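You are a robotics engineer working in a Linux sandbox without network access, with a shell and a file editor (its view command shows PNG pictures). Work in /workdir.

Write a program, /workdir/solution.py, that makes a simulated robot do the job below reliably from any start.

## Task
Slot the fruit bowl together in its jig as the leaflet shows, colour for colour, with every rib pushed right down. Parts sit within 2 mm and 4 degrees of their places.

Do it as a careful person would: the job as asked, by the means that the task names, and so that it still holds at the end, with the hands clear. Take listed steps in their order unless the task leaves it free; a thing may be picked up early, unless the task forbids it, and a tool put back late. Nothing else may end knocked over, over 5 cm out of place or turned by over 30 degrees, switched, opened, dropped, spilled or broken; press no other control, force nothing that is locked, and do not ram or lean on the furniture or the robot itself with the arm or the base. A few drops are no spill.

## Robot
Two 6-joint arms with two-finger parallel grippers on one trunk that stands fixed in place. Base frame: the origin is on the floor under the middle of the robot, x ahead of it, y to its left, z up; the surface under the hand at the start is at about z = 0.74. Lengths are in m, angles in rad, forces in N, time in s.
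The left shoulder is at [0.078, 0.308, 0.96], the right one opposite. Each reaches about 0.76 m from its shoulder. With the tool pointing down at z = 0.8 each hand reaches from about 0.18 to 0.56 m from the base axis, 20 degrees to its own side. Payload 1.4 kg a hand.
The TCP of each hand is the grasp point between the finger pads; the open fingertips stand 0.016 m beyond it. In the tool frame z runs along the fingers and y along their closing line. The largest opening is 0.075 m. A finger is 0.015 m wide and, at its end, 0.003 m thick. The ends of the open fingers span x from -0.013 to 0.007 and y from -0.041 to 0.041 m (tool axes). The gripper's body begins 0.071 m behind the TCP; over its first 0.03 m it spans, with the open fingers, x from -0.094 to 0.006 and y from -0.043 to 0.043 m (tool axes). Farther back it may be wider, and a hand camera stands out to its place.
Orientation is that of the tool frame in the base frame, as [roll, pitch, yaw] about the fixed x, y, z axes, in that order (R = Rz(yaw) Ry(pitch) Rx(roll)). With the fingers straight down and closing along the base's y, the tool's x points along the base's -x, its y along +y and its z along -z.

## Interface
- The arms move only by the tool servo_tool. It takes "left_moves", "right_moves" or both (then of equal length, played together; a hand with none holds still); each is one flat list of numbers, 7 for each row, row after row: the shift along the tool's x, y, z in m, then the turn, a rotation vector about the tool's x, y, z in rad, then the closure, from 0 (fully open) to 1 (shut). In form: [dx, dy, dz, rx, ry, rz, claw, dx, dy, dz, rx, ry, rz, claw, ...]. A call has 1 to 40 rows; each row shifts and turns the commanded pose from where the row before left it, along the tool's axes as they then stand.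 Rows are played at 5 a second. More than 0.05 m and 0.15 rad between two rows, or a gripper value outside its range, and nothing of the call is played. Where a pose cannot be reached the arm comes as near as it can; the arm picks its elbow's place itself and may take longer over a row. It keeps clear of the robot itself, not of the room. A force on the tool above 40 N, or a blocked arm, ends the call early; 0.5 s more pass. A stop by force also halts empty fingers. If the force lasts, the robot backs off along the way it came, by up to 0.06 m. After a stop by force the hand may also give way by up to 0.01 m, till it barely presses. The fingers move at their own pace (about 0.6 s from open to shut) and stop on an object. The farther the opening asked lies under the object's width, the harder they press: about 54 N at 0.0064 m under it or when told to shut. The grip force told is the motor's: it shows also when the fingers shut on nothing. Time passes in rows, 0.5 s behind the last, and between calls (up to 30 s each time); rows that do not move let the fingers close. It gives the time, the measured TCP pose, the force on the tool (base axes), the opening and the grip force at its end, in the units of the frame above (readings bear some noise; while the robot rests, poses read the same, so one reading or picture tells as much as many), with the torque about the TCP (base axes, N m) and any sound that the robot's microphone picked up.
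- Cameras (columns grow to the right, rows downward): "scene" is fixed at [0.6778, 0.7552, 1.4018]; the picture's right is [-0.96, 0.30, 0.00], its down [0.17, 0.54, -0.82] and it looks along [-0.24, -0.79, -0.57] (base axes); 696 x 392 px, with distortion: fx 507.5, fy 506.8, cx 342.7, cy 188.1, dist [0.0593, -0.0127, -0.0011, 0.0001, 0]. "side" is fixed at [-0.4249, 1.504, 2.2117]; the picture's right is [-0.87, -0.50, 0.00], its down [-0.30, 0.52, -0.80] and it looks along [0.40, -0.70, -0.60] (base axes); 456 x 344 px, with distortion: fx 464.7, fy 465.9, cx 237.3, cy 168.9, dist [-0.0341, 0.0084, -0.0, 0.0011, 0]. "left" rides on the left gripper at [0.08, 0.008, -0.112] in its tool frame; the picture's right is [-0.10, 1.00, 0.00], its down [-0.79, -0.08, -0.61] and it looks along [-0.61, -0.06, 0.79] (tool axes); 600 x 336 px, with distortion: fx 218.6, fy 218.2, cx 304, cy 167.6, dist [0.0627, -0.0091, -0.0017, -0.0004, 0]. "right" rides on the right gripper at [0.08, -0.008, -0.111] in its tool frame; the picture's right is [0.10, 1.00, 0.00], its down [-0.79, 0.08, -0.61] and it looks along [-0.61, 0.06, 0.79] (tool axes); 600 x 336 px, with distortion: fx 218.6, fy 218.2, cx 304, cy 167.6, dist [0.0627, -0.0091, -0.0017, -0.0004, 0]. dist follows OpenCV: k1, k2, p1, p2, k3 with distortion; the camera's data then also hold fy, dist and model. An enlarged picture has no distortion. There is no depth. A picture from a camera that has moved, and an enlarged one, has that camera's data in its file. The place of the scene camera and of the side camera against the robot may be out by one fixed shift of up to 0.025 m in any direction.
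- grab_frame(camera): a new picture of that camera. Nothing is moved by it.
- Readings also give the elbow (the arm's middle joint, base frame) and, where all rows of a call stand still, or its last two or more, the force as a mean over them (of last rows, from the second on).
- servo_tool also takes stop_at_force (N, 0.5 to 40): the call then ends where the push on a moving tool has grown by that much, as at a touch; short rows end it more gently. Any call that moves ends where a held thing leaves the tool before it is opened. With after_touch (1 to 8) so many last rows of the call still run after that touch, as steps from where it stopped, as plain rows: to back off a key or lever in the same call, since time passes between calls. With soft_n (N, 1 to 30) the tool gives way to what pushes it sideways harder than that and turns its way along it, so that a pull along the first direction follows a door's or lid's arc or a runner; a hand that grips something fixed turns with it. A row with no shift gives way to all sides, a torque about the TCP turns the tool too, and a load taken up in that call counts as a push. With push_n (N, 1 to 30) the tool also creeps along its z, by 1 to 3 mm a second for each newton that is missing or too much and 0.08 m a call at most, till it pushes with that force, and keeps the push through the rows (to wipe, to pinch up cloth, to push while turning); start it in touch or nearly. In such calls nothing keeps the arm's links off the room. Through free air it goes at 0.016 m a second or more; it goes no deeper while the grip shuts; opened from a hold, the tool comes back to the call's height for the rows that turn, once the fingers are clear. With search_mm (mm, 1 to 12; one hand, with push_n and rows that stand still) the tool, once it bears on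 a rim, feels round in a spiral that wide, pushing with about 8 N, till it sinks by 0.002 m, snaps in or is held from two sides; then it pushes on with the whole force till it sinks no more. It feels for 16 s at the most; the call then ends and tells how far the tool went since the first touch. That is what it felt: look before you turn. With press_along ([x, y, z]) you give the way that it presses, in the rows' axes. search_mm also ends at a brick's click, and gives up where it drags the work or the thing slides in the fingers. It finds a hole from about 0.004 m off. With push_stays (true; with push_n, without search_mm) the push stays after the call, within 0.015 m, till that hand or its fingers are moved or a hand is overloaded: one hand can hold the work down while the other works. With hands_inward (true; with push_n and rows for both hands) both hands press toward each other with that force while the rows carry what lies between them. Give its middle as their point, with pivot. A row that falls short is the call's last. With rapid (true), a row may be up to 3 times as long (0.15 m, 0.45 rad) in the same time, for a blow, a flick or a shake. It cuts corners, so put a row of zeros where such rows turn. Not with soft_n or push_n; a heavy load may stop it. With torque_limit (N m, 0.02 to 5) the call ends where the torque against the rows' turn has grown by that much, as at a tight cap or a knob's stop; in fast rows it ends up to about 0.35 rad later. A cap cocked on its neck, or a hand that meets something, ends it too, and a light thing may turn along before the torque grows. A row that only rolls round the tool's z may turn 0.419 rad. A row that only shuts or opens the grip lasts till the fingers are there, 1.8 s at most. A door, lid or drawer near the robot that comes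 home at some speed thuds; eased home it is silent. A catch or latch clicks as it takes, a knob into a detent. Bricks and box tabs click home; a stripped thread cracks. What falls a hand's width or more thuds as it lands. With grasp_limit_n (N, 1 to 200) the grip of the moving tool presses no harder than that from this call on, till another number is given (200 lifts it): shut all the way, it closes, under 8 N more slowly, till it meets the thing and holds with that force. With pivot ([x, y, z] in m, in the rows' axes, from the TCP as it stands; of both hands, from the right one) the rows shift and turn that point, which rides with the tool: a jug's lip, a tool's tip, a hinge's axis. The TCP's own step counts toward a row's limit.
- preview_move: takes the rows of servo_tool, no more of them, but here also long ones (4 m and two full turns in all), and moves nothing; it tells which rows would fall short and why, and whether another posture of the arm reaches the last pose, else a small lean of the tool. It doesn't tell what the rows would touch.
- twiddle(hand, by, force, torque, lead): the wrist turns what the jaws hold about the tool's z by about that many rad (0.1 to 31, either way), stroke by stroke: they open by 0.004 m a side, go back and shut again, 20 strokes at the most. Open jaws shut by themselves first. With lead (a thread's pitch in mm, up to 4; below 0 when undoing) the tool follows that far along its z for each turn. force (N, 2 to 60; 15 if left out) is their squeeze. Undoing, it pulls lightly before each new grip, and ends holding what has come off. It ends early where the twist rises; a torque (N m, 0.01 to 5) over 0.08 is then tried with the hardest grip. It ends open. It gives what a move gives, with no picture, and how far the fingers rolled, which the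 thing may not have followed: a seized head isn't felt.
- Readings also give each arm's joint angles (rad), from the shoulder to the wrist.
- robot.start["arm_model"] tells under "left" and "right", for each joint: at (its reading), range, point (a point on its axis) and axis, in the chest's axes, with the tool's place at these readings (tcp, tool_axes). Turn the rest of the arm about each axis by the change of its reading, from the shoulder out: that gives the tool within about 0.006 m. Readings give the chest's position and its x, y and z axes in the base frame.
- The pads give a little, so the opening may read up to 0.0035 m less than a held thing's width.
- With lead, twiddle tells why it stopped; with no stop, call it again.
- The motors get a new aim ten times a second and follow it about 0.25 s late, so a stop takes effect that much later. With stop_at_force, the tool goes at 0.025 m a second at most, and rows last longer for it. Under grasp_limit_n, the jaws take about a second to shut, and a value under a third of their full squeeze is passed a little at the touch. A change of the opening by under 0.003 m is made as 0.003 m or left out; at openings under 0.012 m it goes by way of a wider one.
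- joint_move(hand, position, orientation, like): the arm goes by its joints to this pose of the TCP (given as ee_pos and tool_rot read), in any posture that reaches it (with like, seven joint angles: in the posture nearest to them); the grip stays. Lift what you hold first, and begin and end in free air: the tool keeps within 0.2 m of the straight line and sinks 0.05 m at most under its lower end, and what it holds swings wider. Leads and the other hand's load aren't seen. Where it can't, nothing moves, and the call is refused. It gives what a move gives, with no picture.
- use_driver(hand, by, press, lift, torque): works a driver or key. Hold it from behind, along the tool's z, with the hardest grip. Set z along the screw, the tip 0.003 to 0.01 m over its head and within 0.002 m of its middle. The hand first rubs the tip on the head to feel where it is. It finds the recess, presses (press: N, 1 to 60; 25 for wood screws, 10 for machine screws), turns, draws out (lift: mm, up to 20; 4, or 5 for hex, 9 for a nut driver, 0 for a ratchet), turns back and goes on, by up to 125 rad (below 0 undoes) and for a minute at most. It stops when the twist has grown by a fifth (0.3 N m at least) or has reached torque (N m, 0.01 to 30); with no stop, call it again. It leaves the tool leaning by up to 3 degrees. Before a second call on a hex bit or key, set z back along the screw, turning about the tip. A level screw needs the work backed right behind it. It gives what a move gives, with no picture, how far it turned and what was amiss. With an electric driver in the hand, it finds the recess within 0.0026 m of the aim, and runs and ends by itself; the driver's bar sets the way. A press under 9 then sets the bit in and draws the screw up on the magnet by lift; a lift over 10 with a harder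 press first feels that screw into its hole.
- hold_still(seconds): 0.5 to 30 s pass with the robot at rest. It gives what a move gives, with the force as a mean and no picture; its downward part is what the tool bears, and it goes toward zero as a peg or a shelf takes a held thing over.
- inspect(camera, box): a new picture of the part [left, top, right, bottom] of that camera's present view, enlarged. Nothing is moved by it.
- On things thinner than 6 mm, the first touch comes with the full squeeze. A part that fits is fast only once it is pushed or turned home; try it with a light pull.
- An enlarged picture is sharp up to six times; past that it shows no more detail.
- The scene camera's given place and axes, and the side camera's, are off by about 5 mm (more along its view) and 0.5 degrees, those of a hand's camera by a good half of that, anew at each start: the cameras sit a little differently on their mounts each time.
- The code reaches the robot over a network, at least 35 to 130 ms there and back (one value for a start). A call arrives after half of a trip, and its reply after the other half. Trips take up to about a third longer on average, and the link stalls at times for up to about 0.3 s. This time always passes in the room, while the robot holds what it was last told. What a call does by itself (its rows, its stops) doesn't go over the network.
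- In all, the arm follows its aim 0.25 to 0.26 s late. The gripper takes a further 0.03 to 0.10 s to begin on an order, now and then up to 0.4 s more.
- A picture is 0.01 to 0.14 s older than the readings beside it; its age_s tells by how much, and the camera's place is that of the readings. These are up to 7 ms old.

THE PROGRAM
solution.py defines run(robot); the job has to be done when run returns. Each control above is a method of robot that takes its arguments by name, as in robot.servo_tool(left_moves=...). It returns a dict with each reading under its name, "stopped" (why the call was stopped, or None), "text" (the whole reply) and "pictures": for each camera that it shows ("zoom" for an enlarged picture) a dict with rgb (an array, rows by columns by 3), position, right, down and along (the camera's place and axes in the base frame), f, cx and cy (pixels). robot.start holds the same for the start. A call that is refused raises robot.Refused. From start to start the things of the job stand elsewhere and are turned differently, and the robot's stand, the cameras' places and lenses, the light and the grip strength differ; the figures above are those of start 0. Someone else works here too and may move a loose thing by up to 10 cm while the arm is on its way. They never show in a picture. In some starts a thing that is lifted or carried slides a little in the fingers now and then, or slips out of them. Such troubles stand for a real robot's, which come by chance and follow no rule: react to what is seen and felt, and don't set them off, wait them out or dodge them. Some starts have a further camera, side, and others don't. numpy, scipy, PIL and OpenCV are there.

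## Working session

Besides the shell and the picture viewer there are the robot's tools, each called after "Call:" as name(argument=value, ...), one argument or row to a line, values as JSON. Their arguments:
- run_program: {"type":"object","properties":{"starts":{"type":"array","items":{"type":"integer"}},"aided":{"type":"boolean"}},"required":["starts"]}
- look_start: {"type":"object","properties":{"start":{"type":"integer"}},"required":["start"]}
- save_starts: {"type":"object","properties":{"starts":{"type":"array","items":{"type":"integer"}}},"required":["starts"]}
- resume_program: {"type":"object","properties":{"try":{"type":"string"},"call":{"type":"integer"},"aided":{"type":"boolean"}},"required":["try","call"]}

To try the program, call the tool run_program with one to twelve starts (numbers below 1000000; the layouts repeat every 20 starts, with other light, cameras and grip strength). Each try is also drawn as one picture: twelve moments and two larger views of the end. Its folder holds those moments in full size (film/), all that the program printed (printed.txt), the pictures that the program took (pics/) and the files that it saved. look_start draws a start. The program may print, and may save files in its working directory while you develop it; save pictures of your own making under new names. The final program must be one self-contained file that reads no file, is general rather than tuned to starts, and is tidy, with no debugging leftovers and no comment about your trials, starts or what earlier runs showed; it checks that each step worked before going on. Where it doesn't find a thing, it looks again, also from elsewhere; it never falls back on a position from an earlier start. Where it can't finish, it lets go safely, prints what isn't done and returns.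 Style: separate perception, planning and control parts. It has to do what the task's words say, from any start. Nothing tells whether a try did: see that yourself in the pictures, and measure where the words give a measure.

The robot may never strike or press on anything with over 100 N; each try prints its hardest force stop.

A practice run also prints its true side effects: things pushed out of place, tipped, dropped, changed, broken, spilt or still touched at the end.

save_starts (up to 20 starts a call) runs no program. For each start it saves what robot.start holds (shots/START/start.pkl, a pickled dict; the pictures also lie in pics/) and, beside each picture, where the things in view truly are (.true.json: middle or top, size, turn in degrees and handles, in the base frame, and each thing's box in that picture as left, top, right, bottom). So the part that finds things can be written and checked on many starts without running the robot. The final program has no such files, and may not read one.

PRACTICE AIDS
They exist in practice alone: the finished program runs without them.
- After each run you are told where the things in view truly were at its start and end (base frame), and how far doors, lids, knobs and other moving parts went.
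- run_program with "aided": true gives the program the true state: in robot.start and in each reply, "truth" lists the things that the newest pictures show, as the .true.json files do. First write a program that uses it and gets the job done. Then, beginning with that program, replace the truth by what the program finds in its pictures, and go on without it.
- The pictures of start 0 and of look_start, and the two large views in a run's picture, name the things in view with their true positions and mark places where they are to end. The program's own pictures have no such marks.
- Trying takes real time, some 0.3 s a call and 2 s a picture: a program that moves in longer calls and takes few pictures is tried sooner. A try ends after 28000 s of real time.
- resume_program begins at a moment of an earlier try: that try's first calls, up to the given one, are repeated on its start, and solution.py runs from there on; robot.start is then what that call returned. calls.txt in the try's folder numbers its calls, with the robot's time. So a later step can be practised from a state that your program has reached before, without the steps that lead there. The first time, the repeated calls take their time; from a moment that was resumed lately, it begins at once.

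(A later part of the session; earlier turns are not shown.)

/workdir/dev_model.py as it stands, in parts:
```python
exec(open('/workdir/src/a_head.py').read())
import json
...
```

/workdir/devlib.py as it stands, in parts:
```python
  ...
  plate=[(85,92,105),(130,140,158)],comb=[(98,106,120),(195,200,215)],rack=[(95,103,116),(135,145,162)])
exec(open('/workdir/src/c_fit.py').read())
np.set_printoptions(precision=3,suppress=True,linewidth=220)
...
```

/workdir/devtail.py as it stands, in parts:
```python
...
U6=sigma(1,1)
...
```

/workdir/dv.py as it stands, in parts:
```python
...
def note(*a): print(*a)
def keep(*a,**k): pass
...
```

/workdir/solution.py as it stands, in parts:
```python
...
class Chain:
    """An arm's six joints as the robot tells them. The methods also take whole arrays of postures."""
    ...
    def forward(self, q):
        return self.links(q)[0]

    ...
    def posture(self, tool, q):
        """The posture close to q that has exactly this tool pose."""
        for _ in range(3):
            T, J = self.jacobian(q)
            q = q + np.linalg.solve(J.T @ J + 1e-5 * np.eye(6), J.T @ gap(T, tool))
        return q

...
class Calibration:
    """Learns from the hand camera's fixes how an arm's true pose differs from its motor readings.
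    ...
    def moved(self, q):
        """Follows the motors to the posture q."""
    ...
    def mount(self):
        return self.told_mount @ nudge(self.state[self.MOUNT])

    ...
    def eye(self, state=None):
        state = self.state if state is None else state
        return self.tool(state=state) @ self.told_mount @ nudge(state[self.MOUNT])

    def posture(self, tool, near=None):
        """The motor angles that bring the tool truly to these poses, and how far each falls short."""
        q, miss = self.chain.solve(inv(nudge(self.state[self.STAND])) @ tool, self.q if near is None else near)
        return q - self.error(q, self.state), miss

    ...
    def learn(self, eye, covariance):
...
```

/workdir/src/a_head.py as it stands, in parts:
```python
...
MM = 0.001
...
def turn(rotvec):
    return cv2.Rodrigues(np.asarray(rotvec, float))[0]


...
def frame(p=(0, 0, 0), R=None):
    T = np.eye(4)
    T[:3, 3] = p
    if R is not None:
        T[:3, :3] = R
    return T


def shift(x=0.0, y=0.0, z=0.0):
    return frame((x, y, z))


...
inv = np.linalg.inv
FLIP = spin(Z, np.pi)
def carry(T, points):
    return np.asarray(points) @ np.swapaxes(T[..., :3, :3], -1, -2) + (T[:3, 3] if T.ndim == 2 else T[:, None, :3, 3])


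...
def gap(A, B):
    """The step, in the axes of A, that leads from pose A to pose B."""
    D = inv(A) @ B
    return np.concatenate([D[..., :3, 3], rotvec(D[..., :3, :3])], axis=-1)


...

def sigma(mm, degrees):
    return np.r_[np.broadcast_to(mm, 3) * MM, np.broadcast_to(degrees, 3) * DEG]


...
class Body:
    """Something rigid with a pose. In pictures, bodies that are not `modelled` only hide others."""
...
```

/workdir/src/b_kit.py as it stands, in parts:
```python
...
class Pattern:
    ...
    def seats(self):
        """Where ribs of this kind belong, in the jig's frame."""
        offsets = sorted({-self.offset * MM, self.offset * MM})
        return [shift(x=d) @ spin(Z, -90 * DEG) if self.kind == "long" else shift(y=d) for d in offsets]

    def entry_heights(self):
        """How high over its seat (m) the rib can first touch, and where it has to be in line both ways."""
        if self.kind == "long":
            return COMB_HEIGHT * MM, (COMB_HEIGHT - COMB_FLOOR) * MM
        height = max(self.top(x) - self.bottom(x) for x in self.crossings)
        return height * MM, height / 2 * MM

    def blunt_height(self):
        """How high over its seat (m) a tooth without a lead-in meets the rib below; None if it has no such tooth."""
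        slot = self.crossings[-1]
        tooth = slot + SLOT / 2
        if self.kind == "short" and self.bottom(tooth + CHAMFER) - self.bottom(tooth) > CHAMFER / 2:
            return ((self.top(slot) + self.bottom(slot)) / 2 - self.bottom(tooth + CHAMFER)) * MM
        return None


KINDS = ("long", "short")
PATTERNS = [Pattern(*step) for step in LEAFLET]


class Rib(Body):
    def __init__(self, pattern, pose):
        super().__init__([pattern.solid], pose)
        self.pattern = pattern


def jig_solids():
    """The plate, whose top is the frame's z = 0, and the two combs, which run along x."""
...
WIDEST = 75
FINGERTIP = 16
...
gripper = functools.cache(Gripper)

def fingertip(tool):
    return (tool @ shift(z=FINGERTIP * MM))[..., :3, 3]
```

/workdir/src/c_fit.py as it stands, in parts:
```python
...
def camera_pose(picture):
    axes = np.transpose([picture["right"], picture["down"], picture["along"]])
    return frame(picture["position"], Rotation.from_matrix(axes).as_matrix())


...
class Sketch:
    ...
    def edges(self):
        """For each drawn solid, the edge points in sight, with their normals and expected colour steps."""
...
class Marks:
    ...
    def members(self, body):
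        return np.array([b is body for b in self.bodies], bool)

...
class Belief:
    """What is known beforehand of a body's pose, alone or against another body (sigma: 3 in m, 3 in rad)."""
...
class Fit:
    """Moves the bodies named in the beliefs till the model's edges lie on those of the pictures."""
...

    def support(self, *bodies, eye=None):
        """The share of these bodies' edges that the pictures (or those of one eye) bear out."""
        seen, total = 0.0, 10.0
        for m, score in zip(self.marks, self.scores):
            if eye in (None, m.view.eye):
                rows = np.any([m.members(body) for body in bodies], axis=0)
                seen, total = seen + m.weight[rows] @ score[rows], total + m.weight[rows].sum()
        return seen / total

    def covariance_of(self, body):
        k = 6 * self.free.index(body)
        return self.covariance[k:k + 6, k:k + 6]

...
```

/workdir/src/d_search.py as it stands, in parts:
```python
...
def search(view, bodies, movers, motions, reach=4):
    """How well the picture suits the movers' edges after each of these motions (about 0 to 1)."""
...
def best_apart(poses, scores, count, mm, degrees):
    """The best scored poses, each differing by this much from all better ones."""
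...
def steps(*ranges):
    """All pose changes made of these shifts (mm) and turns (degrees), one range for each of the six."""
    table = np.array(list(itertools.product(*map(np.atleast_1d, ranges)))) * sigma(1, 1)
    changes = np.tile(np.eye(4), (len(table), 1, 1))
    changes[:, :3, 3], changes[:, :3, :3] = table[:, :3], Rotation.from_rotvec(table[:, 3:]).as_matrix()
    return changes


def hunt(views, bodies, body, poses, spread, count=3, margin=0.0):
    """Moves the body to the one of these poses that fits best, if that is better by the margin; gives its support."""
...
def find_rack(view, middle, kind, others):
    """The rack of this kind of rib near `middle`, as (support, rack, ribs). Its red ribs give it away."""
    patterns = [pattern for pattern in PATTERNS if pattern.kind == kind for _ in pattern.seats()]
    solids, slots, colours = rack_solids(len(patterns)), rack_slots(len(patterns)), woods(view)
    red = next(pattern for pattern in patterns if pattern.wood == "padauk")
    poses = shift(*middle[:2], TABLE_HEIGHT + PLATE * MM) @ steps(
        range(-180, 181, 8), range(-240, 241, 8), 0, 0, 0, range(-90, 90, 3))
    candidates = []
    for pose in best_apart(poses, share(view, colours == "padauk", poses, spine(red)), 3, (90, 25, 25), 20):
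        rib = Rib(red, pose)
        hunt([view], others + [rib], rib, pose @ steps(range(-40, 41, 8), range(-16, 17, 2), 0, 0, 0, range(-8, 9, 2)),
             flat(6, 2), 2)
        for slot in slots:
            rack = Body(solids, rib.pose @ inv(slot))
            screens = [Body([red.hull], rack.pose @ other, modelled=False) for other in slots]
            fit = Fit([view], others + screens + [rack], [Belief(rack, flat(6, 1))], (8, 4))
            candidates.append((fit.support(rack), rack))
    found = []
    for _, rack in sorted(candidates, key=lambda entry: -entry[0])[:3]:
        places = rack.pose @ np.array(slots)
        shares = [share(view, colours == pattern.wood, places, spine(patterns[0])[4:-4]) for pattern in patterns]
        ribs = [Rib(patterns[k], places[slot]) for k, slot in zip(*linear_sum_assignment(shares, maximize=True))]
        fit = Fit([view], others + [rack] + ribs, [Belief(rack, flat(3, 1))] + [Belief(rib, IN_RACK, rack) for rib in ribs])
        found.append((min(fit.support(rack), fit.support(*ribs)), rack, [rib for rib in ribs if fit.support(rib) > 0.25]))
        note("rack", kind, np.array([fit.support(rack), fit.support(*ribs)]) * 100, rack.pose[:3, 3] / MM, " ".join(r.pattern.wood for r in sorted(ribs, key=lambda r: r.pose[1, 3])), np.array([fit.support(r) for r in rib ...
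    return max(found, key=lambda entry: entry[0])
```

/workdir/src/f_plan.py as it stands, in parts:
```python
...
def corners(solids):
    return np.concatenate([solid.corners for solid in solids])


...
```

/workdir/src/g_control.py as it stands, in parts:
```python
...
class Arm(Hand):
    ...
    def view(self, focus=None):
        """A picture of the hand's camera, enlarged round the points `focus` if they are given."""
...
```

```bash
cd /workdir && cat devtail.py dv.py
```

```text
# ---- development only ----
import pickle as _pk, time as _time, traceback as _tb, json as _js
np.set_printoptions(precision=1,suppress=True,linewidth=220,floatmode='fixed')
U6=sigma(1,1)
_LOG=[];_N=dict(call=0,pics=0,t0=_time.time(),wait=0.0)
RESUME=None
def note(*a):
    with open('log.txt','a') as f: print('%4d'%_N['call'],*[np.round(x,2).tolist() if isinstance(x,np.ndarray) and x.size and np.abs(x).max()<1.01 and len(x)<6 else x for x in a],file=f)
def _overlay(view,m,sc):
    im=np.clip(view.rgb,0,255).astype(np.uint8)[:,:,::-1].copy()
    for p,s in zip(np.round(m.pixels).astype(int),sc): im[p[1],p[0]]=(0,255,0) if s>0.4 else (255,0,255)
    return im
def _state(job):
    A=job.hands
    return dict(call=_N['call'],eyes={m.side:m.eye.pose for m in A},q={m.side:m.q for m in A},aim={m.side:m.aim for m in A},play={m.side:m.calibration.play for m in A},
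            state={m.side:m.calibration.state.copy() for m in A},cov={m.side:m.calibration.covariance.astype(np.float32) for m in A},lag={m.side:m.lag.copy() for m in A},
            opening={m.side:m.opening for m in A},held={m.side:job.ribs.index(m.rib) if m.rib else None for m in A},
            ribs=[(r.pattern.name,r.pose) for r in job.ribs],jig=job.jig.pose if job.jig else None,racks={k:r.pose for k,r in job.racks.items()},seated={job.ribs.index(r):s for r,s in job.seats.items()})
def keep(tag,*a):
    if tag=='play':
        arm,r=a;_LOG.append(dict(tag=tag,call=_N['call'],side=arm.side,q=arm.q,aim=arm.aim,angles=arm.angles,F=arm.force,tq=r[arm.side+'_wrist_torque'],w=arm.width,opening=arm.opening,t=r['t']))
    if tag in('before','after','mark'): _LOG.append(dict(_state(a[0]),tag=tag))
    if tag=='after':
        fit=a[2];ims=[_overlay(m.view,m,s) for m,s in zip(fit.marks,fit.scores)]
        ims=[cv2.copyMakeBorder(i,0,max(j.shape[0] for j in ims)-i.shape[0],0,0,0) for i in ims]
        if ims: cv2.imwrite('look%04d.jpg'%_N['call'],np.hstack(ims),[cv2.IMWRITE_JPEG_QUALITY,85])
class _Robot:
    def __init__(s,r): s._r=r;s.start=r.start;s.Refused=r.Refused
    def __getattr__(s,n):
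        def f(**k):
            t=_time.time();r=getattr(s._r,n)(**k);_N['wait']+=_time.time()-t;_N['call']+=1;_N['pics']+=n in('grab_frame','inspect')
            if r.get('stopped'): note('STOPPED',r['stopped'])
            if n=='servo_tool':
                extra=[l for l in r['text'].split('\n') if not l.startswith(('t:','left','right','chest'))]
                if extra: note('TEXT',extra)
            return r
        return f
def _restore(robot,folder,call):
    start,log=_pk.load(open(folder+'/log.pkl','rb'))
    start=dict(start,pictures={})
    for c in ('left','right','scene'):
        p=_js.load(open(f'{folder}/pics/000_{c}.json')) if 'pictures0' not in start else start['pictures0'][c]
        start['pictures'][c]=dict(p,rgb=np.zeros((336,600,3),np.uint8))
    class F:
        Refused=robot.Refused
        def joint_move(s,**k): return start
    f=F();f.start=start;job=Job(f);job.robot=robot;robot.start=start
    e=[e for e in log if e['tag']!='play' and e['call']<=call][-1]
    PN={p.name:p for p in PATTERNS}
    S=job.scene;R=e['racks'] if isinstance(e['racks'],dict) else dict(zip(KINDS,e['racks']))
    S.jig=Body(jig_solids(),e['jig']);S.racks={k:Body(rack_solids(6 if k=='long' else 7),p) for k,p in R.items()};S.ribs=[Rib(PN[n],p) for n,p in e['ribs']]
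    S.seats={S.ribs[k]:s for k,s in e.get('seated',{}).items()}
    for m in job.arms:
        s=m.side;m.robot=robot;c=m.calibration
        m.q=c.q=e['q'][s];m.aim=e['aim'][s];c.play=e['play'][s];c.state=e['state'][s].copy();m.opening=e['opening'][s]
        c.covariance=e['cov'][s].astype(float) if 'cov' in e else c.covariance*0.01
        if 'lag' in e: m.lag=e['lag'][s].copy()
        if e['held'][s] is not None: m.rib=S.ribs[e['held'][s]];m.grip=inv(e['eyes'][s])@m.rib.pose
        for p in log:
            if p['tag']=='play' and p['side']==s and e['call']<p['call']<=call: m.q,m.aim,m.opening=p['q'],p['aim'],p.get('opening',m.opening);m.update()
        m.update()
    _N['call']=call
    return job
_run=run
def run(robot):
    r=_Robot(robot)
    try:
        if RESUME: experiment(_restore(r,*RESUME))
        else: _run(r)
    except Exception: note(_tb.format_exc());print(_tb.format_exc()[-400:])
    note('real time',round(_time.time()-_N['t0']),'robot',round(_N['wait']),'pics',_N['pics'])
    st={k:v for k,v in r.start.items() if k!='pictures'};st['pictures0']={c:{k:v for k,v in p.items() if k!='rgb'} for c,p in r.start['pictures'].items()}
    _pk.dump((st,_LOG),open('log.pkl','wb'))
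import json,pickle,glob,os,sys,time
for _f in sorted(glob.glob('/workdir/src/*.py')): exec(compile(open(_f).read(),_f,'exec'))
np.set_printoptions(precision=3,suppress=True,linewidth=220)
def note(*a): print(*a)
def keep(*a,**k): pass
def loadpic(f):
    c=json.load(open(f+'.json'));c['rgb']=cv2.imread(f+'.png')[:,:,::-1].copy();return c
def told(c):
    U,_,V=np.linalg.svd(np.array([c['right'],c['down'],c['along']]).T);return frame(c['position'],U@V)
def overlay(view,bodies,scale=1,reach=4):
    m=Marks(view,bodies,reach)
    im=cv2.resize(np.clip(view.rgb,0,255).astype(np.uint8)[:,:,::-1],None,fx=scale,fy=scale,interpolation=cv2.INTER_CUBIC).copy()
    if m.bodies:
        pl,sc=m.match(np.zeros(len(m.pixels)),1.0)
        for p,s in zip(m.pixels,sc):
            q=np.round((p+0.5)*scale-0.5).astype(int)
            im[max(0,q[1]-(scale>1)):q[1]+1,max(0,q[0]-(scale>1)):q[0]+1]=(0,255,0) if s>0.4 else (255,0,255)
    return im
def sheet(ims,out,cols=3):
    h=max(i.shape[0] for i in ims);w=max(i.shape[1] for i in ims)
    M=np.zeros((h*((len(ims)+cols-1)//cols),w*cols,3),np.uint8)
    for k,i in enumerate(ims): M[(k//cols)*h:(k//cols)*h+i.shape[0],(k%cols)*w:(k%cols)*w+i.shape[1]]=i
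    cv2.imwrite(out,M)
def load_start(n): return pickle.load(open(f'/workdir/shots/{n}/start.pkl','rb'))
def true_jig(n): return frame([0.532,-0.045+{1:-.05,13:-.05,6:-.1,11:-.1,12:-.1}.get(n%20,0),0.749],turn(Z*-6*DEG))
U6=sigma(1,1)
import functools as _ft
@_ft.cache
def pic_index(run):
    calls=[int(l.split()[0]) for l in open(f'/workdir/runs/{run}/calls.txt') if 'grab_frame' in l or 'inspect' in l]
    files=sorted((f for f in glob.glob(f'/workdir/runs/{run}/pics/*.png') if not os.path.basename(f).startswith('000')),key=lambda f:int(os.path.basename(f).split('_')[0]))
    return dict(zip(calls[-len(files):],[f[:-4] for f in files]))
@_ft.cache
def run_log(run): return pickle.load(open(f'/workdir/runs/{run}/log.pkl','rb'))
def scene_at(run,call,tag='before',npics=None):
    start,log=run_log(run)
    start=dict(start,pictures={c:dict(p,rgb=np.zeros((336,600,3),np.uint8)) for c,p in start['pictures0'].items()})
    e=[e for e in log if e['tag']==tag and e['call']<=call][-1]
    H=[Hand(start,'left'),Hand(start,'right')];S=Scene(H);PN={p.name:p for p in PATTERNS}
    S.jig=Body(jig_solids(),e['jig']);S.racks={k:Body(rack_solids(6 if k=='long' else 7),p) for k,p in e['racks'].items()};S.ribs=[Rib(PN[n],p) for n,p in e['ribs']]
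    S.seats={S.ribs[k]:s for k,s in e['seated'].items()}
    for m in H:
        s=m.side;c=m.calibration
        m.q=c.q=e['q'][s];c.play=e['play'][s];c.state=e['state'][s].copy();m.opening=e['opening'][s];c.covariance=e['cov'][s].astype(float)
        if e['held'][s] is not None: m.rib=S.ribs[e['held'][s]];m.grip=inv(e['eyes'][s])@m.rib.pose
        m.update()
    idx=pic_index(run);views={}
    c=e['call']
    while c in idx and len(views)<(npics or 2):
        p=loadpic(idx[c]);m=min(H,key=lambda m:np.linalg.norm(m.eye.pose[:3,3]-p['position']))
        if m in views: break
        views[m]=View(p,m.eye,p['f']/m.camera['f']);c-=1
    hands=[m for m in H if m in views]
    return S,hands,[views[m] for m in hands]
```

```bash
cd /workdir && python3 - <<'EOF'
import re
p='src/b_kit.py';s=open(p).read()
s=s.replace('''        return None


KINDS''','''        return None

    def safe_height(self):
        """How low (m) the rib has to be to be surely in all its slots."""
        gate = self.entry_heights()[1]
        return gate - 3 * MM if self.kind == "long" else min(0.6 * gate, (self.blunt_height() or gate) - 4 * MM)


KINDS''')
s=s.replace('''        self.pattern = pattern


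def jig_solids''','''        self.pattern, self.lost = pattern, False

    def middle(self):
        return carry(self.pose, Z * 25 * MM)


def jig_solids''')
s=s.replace('''def fingertip(tool):
    return (tool @ shift(z=FINGERTIP * MM))[..., :3, 3]
''','''def fingertip(tool):
    return (tool @ shift(z=FINGERTIP * MM))[..., :3, 3]


def by_faces(hold):
    """Whether a tool at this pose in a rib's frame shuts on the rib's faces, and not on its edges."""
    return abs(hold[1, 1]) > 0.7
''')
open(p,'w').write(s)
p='src/a_head.py';s=open(p).read()
s=s.replace('''def sigma(mm, degrees):''','''def grid(xs, ys, zs):
    """All points with these coordinates (mm)."""
    return np.stack(np.meshgrid(xs, ys, zs, indexing="ij"), -1).reshape(-1, 3) * MM


def sigma(mm, degrees):''')
open(p,'w').write(s)
p='src/d_search.py';s=open(p).read()
s=s.replace("rack, [rib for rib in ribs if fit.support(rib) > 0.25]))","rack, ribs))")
open(p,'w').write(s)
p='src/c_fit.py';s=open(p).read()
old=s[s.index("    def support(self, *bodies"):s.index("    def covariance_of")]
new='''    def tally(self, bodies, eye=None):
        """How much of these bodies' edges the pictures (or those of one eye) bear out, and how much they should."""
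        seen = total = 0.0
        for m, score in zip(self.marks, self.scores):
            if eye in (None, m.view.eye):
                rows = np.any([m.members(body) for body in bodies], axis=0)
                seen, total = seen + m.weight[rows] @ score[rows], total + m.weight[rows].sum()
        return seen, total

    def support(self, *bodies, eye=None):
        seen, total = self.tally(bodies, eye)
        return seen / (total + 10)

    def belies(self, bodies, eye, share):
        """Whether enough of these bodies should be in sight, yet less than this share of their edges is."""
        seen, total = self.tally(bodies, eye)
        return total > 20 and seen < share * (total + 10)

'''
s=s.replace(old,new)
open(p,'w').write(s)
EOF
cat > src/e_scene.py <<'EOF'
class Hand:
    """Where one gripper, its camera and the rib in it are thought to be."""

    def __init__(self, start, side):
        self.side, self.outward = side, 1 if side == "left" else -1
        self.chain = Chain(start, side)
        self.read(start)
        self.camera = start["pictures"][side]
        self.calibration = Calibration(self.chain, inv(self.chain.forward(self.q)) @ camera_pose(self.camera), self.q)
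        self.eye, self.body = Body(), Body(modelled=False)
        self.opening = WIDEST
        self.partner = self.rib = self.grip = None
        self.update()

    def read(self, reply):
        self.reading = reply[f"{self.side}_ee_pos"], reply[f"{self.side}_tool_rot"]
        self.angles = reply[f"{self.side}_joint angles"]
        self.width = round(reply[f"{self.side}_width"] / MM + 0.7)
        tool = frame(self.reading[0], Rotation.from_euler("xyz", self.reading[1]).as_matrix())
        self.q = self.chain.posture(tool, np.array(self.angles)[self.chain.used])

    def update(self):
        """Puts the camera, the gripper and its load where the joints now say."""
        self.calibration.moved(self.q)
        self.eye.pose = self.calibration.eye()
        self.follow_eye()
        if self.rib:
            self.rib.pose = self.eye.pose @ self.grip

    def follow_eye(self):
        self.body.pose = self.eye.pose @ inv(self.calibration.mount())
        self.body.solids = gripper(self.opening or self.width).solids

    def hold(self):
        """The tool's pose in the frame of the rib that it holds."""
        return inv(self.calibration.mount() @ self.grip)

    def pinch(self):
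        """The same, but at the fingertips."""
        return self.hold() @ shift(z=FINGERTIP * MM)


# ======================================================================================
# Perception: keeping track of the scene
# ======================================================================================

# The doubt about a held rib, in the tool's axes, and about one that was set in.
SLIDING, STEADY, BY_EDGES = sigma((3, 1, 3), (0.8, 3, 0.8)), sigma((0.3, 1, 0.3), (0.8, 0.2, 0.8)), sigma(3, 3)
SEATED = sigma((0.6, 0.6, 2.5), (1.2, 1, 0.3))


def face_on(rib, views):
    """Those of the views that show the rib's face and not just its edge."""
    eyes = [carry(inv(rib.pose), view.eye.pose[:3, 3]) for view in views]
    return [view for view, eye in zip(views, eyes) if abs(eye[1]) > 0.3 * np.linalg.norm(eye)]


def offset(rib, seat):
    """The step from a seat to the rib, whichever way round that stands."""
    return gap(seat if seat[:3, 0] @ rib.pose[:3, 0] > 0 else seat @ FLIP, rib.pose)


def is_in_slots(rib, seat):
    return (np.abs(offset(rib, seat)) < sigma((3, 3, 0.9 * rib.pattern.entry_heights()[1] / MM), (10, 10, 2))).all()


def is_home(rib, seat):
    error = np.abs(offset(rib, seat))
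    return (error < sigma(1.5, (3.6, 1, 1))).all() and error[2] + error[4] * 0.1 < 1.7 * MM


class Scene:
    """What is known of the jig, the racks and the ribs. The jig's place anchors all the rest."""

    # A screen, in the jig's frame, that keeps the hands off the leaflet standing behind the jig.
    SCREEN = np.concatenate([grid(134 + z / 2, range(-300, 231, 10), z) for z in range(0, 260, 10)])

    def __init__(self, hands):
        self.hands = hands
        self.jig, self.racks, self.ribs, self.seats = None, {}, [], {}

    def things(self, but=None):
        return [self.jig, *self.racks.values()] + [rib for rib in self.ribs if rib is not but and not rib.lost]

    def bodies(self):
        return self.things() + [hand.body for hand in self.hands]

    def obstacles(self, but=None):
        """Points on all things but this rib."""
        points = [body.points() for body in self.things(but)] + [carry(self.jig.pose, self.SCREEN)]
        for body in (self.jig, *self.racks.values()):
            x, y, _ = body.solids[0].corners.max(0) / MM
            points.append(carry(body.pose, grid(np.arange(-x, x, 3), np.arange(-y, y, 3), 0)))
        return np.concatenate(points)

    def orient(self, hand, view):
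        """Finds a hand's camera against the things known, even if it is some degrees off; says if that worked."""
        told, known = hand.eye.pose, self.things(hand.rib)
        motions = told @ steps(0, 0, 0, range(-10, 11), range(-10, 11), range(-6, 7, 2)) @ inv(told)
        found = []
        for hand.eye.pose in best_apart(inv(motions) @ told, search(view, self.bodies(), known, motions, 3), 4, 1, 2.5):
            fit = Fit([view], known + [hand.body], [Belief(hand.eye, sigma(20, 4))], (8, 6, 4, 3), hand.follow_eye)
            found.append((fit.support(*known), hand.eye.pose, fit.covariance_of(hand.eye)))
        support, pose, covariance = max(found, key=lambda entry: entry[0])
        note("orient", hand.side, np.array([entry[0] for entry in found]), gap(told, pose) / U6)
        if support > 0.62:
            hand.calibration.learn(pose, covariance)
        hand.update()
        return support > 0.62

    def regrip(self, hand, views):
        """Finds a rib that has slid in the fingers; says if that worked."""
        rib, pinch = hand.rib, hand.pinch()
        start, along = rib.pose @ pinch, frame(R=turn(Y * np.arctan2(-pinch[0, 2], pinch[0, 0])))
        for mm, degrees in ((24, 30), (48, 90)):
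            reach = np.linspace(-mm, mm, 17)
            poses = start @ along @ steps(reach, 0, reach, 0, np.arange(-degrees, degrees + 1, 2), 0) @ inv(pinch @ along)
            support = hunt(views, self.bodies(), rib, poses, sigma(3, 2), margin=0.08)
            if support > 0.45:
                break
        note(" slid", gap(hand.eye.pose @ hand.grip, rib.pose) / U6)
        if support > 0.3:
            hand.grip = inv(hand.eye.pose) @ rib.pose
        return support > 0.3

    def fit(self, hands, views, loose, loaded):
        beliefs = [Belief(body, spread) for body, spread in loose]
        for hand in hands:
            doubt = np.maximum(2 * hand.calibration.doubt(), sigma(1.5, 0.4))
            beliefs.append(Belief(hand.eye, sigma(5, 1.2) if loaded and hand.rib else doubt))
            if hand.rib:
                spread = BY_EDGES if not by_faces(hand.hold()) else SLIDING if face_on(hand.rib, views) else STEADY
                beliefs.append(Belief(hand.rib, spread, hand.eye, hand.pinch()))
        return Fit(views, self.bodies(), beliefs, (10, 6, 4, 3), lambda: [hand.follow_eye() for hand in hands])

    def fix(self, hands, views, loose=(), loaded=False):
        """Fixes these hands' cameras, a held rib and the loose (body, doubt) pairs in their views.

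        Gives the fit, or None if the pictures don't show what is expected. A `loaded` hand is
        bent by what it presses on, so nothing is learnt of its joints.
        """
        keep("before", self)
        holder = next((hand for hand in hands if hand.rib), None)
        rib = holder and holder.rib
        fit = self.fit(hands, views, loose, loaded)
        astray = [(hand, view) for hand, view in zip(hands, views) if fit.belies(self.things(rib), hand.eye, 0.4)]
        slid = rib and (fit.belies([rib], None, 0.4) or any(fit.belies([rib], view.eye, 0.55) for view in face_on(rib, views)))
        if astray or slid:
            found = all(self.orient(hand, view) for hand, view in astray) and (not rib or self.regrip(holder, views))
            for hand in hands:
                hand.update()
            if not found:
                return None
            fit = self.fit(hands, views, loose, loaded)
        keep("after", self, views, fit)
        for hand in hands:
            note(" eye", hand.side, gap(hand.calibration.eye(), hand.eye.pose) / U6, "sup %.2f" % fit.support(*self.things(rib), eye=hand.eye))
            if hand.rib:
                note(" grip", gap(hand.eye.pose @ hand.grip, rib.pose) / U6, "sup", np.array([fit.support(rib, eye=a.eye) for a in hands]), "doubt", fit.doubt(rib) / U6)
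                hand.grip = inv(hand.eye.pose) @ rib.pose
            if not (loaded and hand.rib):
                hand.calibration.learn(hand.eye.pose, fit.covariance_of(hand.eye))
                hand.update()
        return fit

    def add_rack(self, view, middle):
        """Looks for a rack not yet found, with its ribs, near this point of the table."""
        found = [find_rack(view, middle, kind, self.bodies()) + (kind,) for kind in KINDS]
        support, rack, ribs, kind = max(found, key=lambda entry: entry[0])
        if support > 0.55 and kind not in self.racks:
            self.racks[kind] = rack
            self.ribs += ribs

    def strays(self, views):
        """Checks the ribs that were set in; gives for each that isn't home how well its pose is borne out."""
        for rib, seat in self.seats.items():
            rib.pose = seat
        fit = self.fix(self.hands, views, [(rib, SEATED) for rib in self.seats])
        if fit is None:
            return None
        strays = {}
        for rib, seat in self.seats.items():
            support = fit.support(rib)
            if support < 0.5:
                lifts = steps(0, 0, range(0, 46, 3), 0, np.arange(-9, 10, 1.5), 0)
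                support = hunt(views, self.bodies(), rib, seat @ lifts, SEATED, margin=0.12)
            if support < 0.3 or not is_home(rib, seat):
                strays[rib] = support
                note("STRAY", rib.pattern.name, offset(rib, seat) / U6, "%.2f" % support)
        note("CHECK", list(self.seats)[-1].pattern.name, offset(list(self.seats)[-1], list(self.seats.values())[-1]) / U6, "sup", np.array([fit.support(rib) for rib in self.seats]).round(2) * 100, "z", np.array([offset(*e)[2] for e in self.seats.items()]) / MM)
        return strays


EOF
for r in 102 114 115; do echo == $r; grep -n -E "PICK|STOPPED|TROUBLE|HAND|SET IN" runs/015_start$r/log.txt | tail -4 | cut -c1-200; tail -14 runs/015_start$r/calls.txt | cut -c1-110; done
```

```text
== 102
47:  23 PICK long walnut rib left [-110.5    0.0   41.1]
61:  34 SET IN lean 0.0 [  24.1   95.9  119.7   78.5   67.6 -133.4]
63:  35 STOPPED stopped in row 31 (left hand): the held thing left the tool; the commanded pose is now the measured one
65:  36 TROUBLE the long walnut rib slipped out of the left hand
35 81.5 s servo_tool
36 82.3 s joint_move
37 83.5 s servo_tool
38 85.8 s servo_tool
39 89.2 s servo_tool
40 90.3 s servo_tool
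41 94.1 s servo_tool
42 94.2 s grab_frame
43 97.5 s servo_tool
44 97.6 s grab_frame
45 100.6 s servo_tool
46 100.7 s grab_frame
47 102.9 s servo_tool
48 103.0 s grab_frame
== 114
633: 471 PICK short oak rib right [ 0.0  0.0 28.6]
645: 480 SET IN lean 0.0 [ 65.9 103.4  97.1  67.6 193.9  65.5]
647: 481 STOPPED stopped in row 7 (right hand): the held thing left the tool; the commanded pose is now the measured one
649: 482 TROUBLE the short oak rib slipped out of the right hand
481 630.9 s servo_tool
482 631.7 s joint_move
483 632.7 s servo_tool
484 633.9 s servo_tool
485 635.1 s servo_tool
486 639.6 s servo_tool
487 643.0 s servo_tool
488 643.0 s grab_frame
489 644.9 s servo_tool
490 644.9 s grab_frame
491 647.8 s servo_tool
492 647.8 s grab_frame
493 650.6 s servo_tool
494 650.7 s grab_frame
== 115
109:  68 PICK long walnut rib left [-110.5    0.0   41.1]
122:  78 HAND OVER right [-59.5   0.0  22.5]
125:  80 STOPPED stopped in row 7 (left hand): the held thing left the tool; the commanded pose is now the measured one
127:  81 TROUBLE the long walnut rib slipped out of the left hand
80 126.7 s servo_tool
81 127.5 s joint_move
82 128.6 s servo_tool
83 129.8 s servo_tool
84 133.8 s servo_tool
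85 134.8 s servo_tool
86 137.8 s servo_tool
87 137.9 s grab_frame
88 141.3 s servo_tool
89 141.3 s grab_frame
90 146.1 s servo_tool
91 146.2 s grab_frame
92 149.3 s servo_tool
93 149.4 s grab_frame
```

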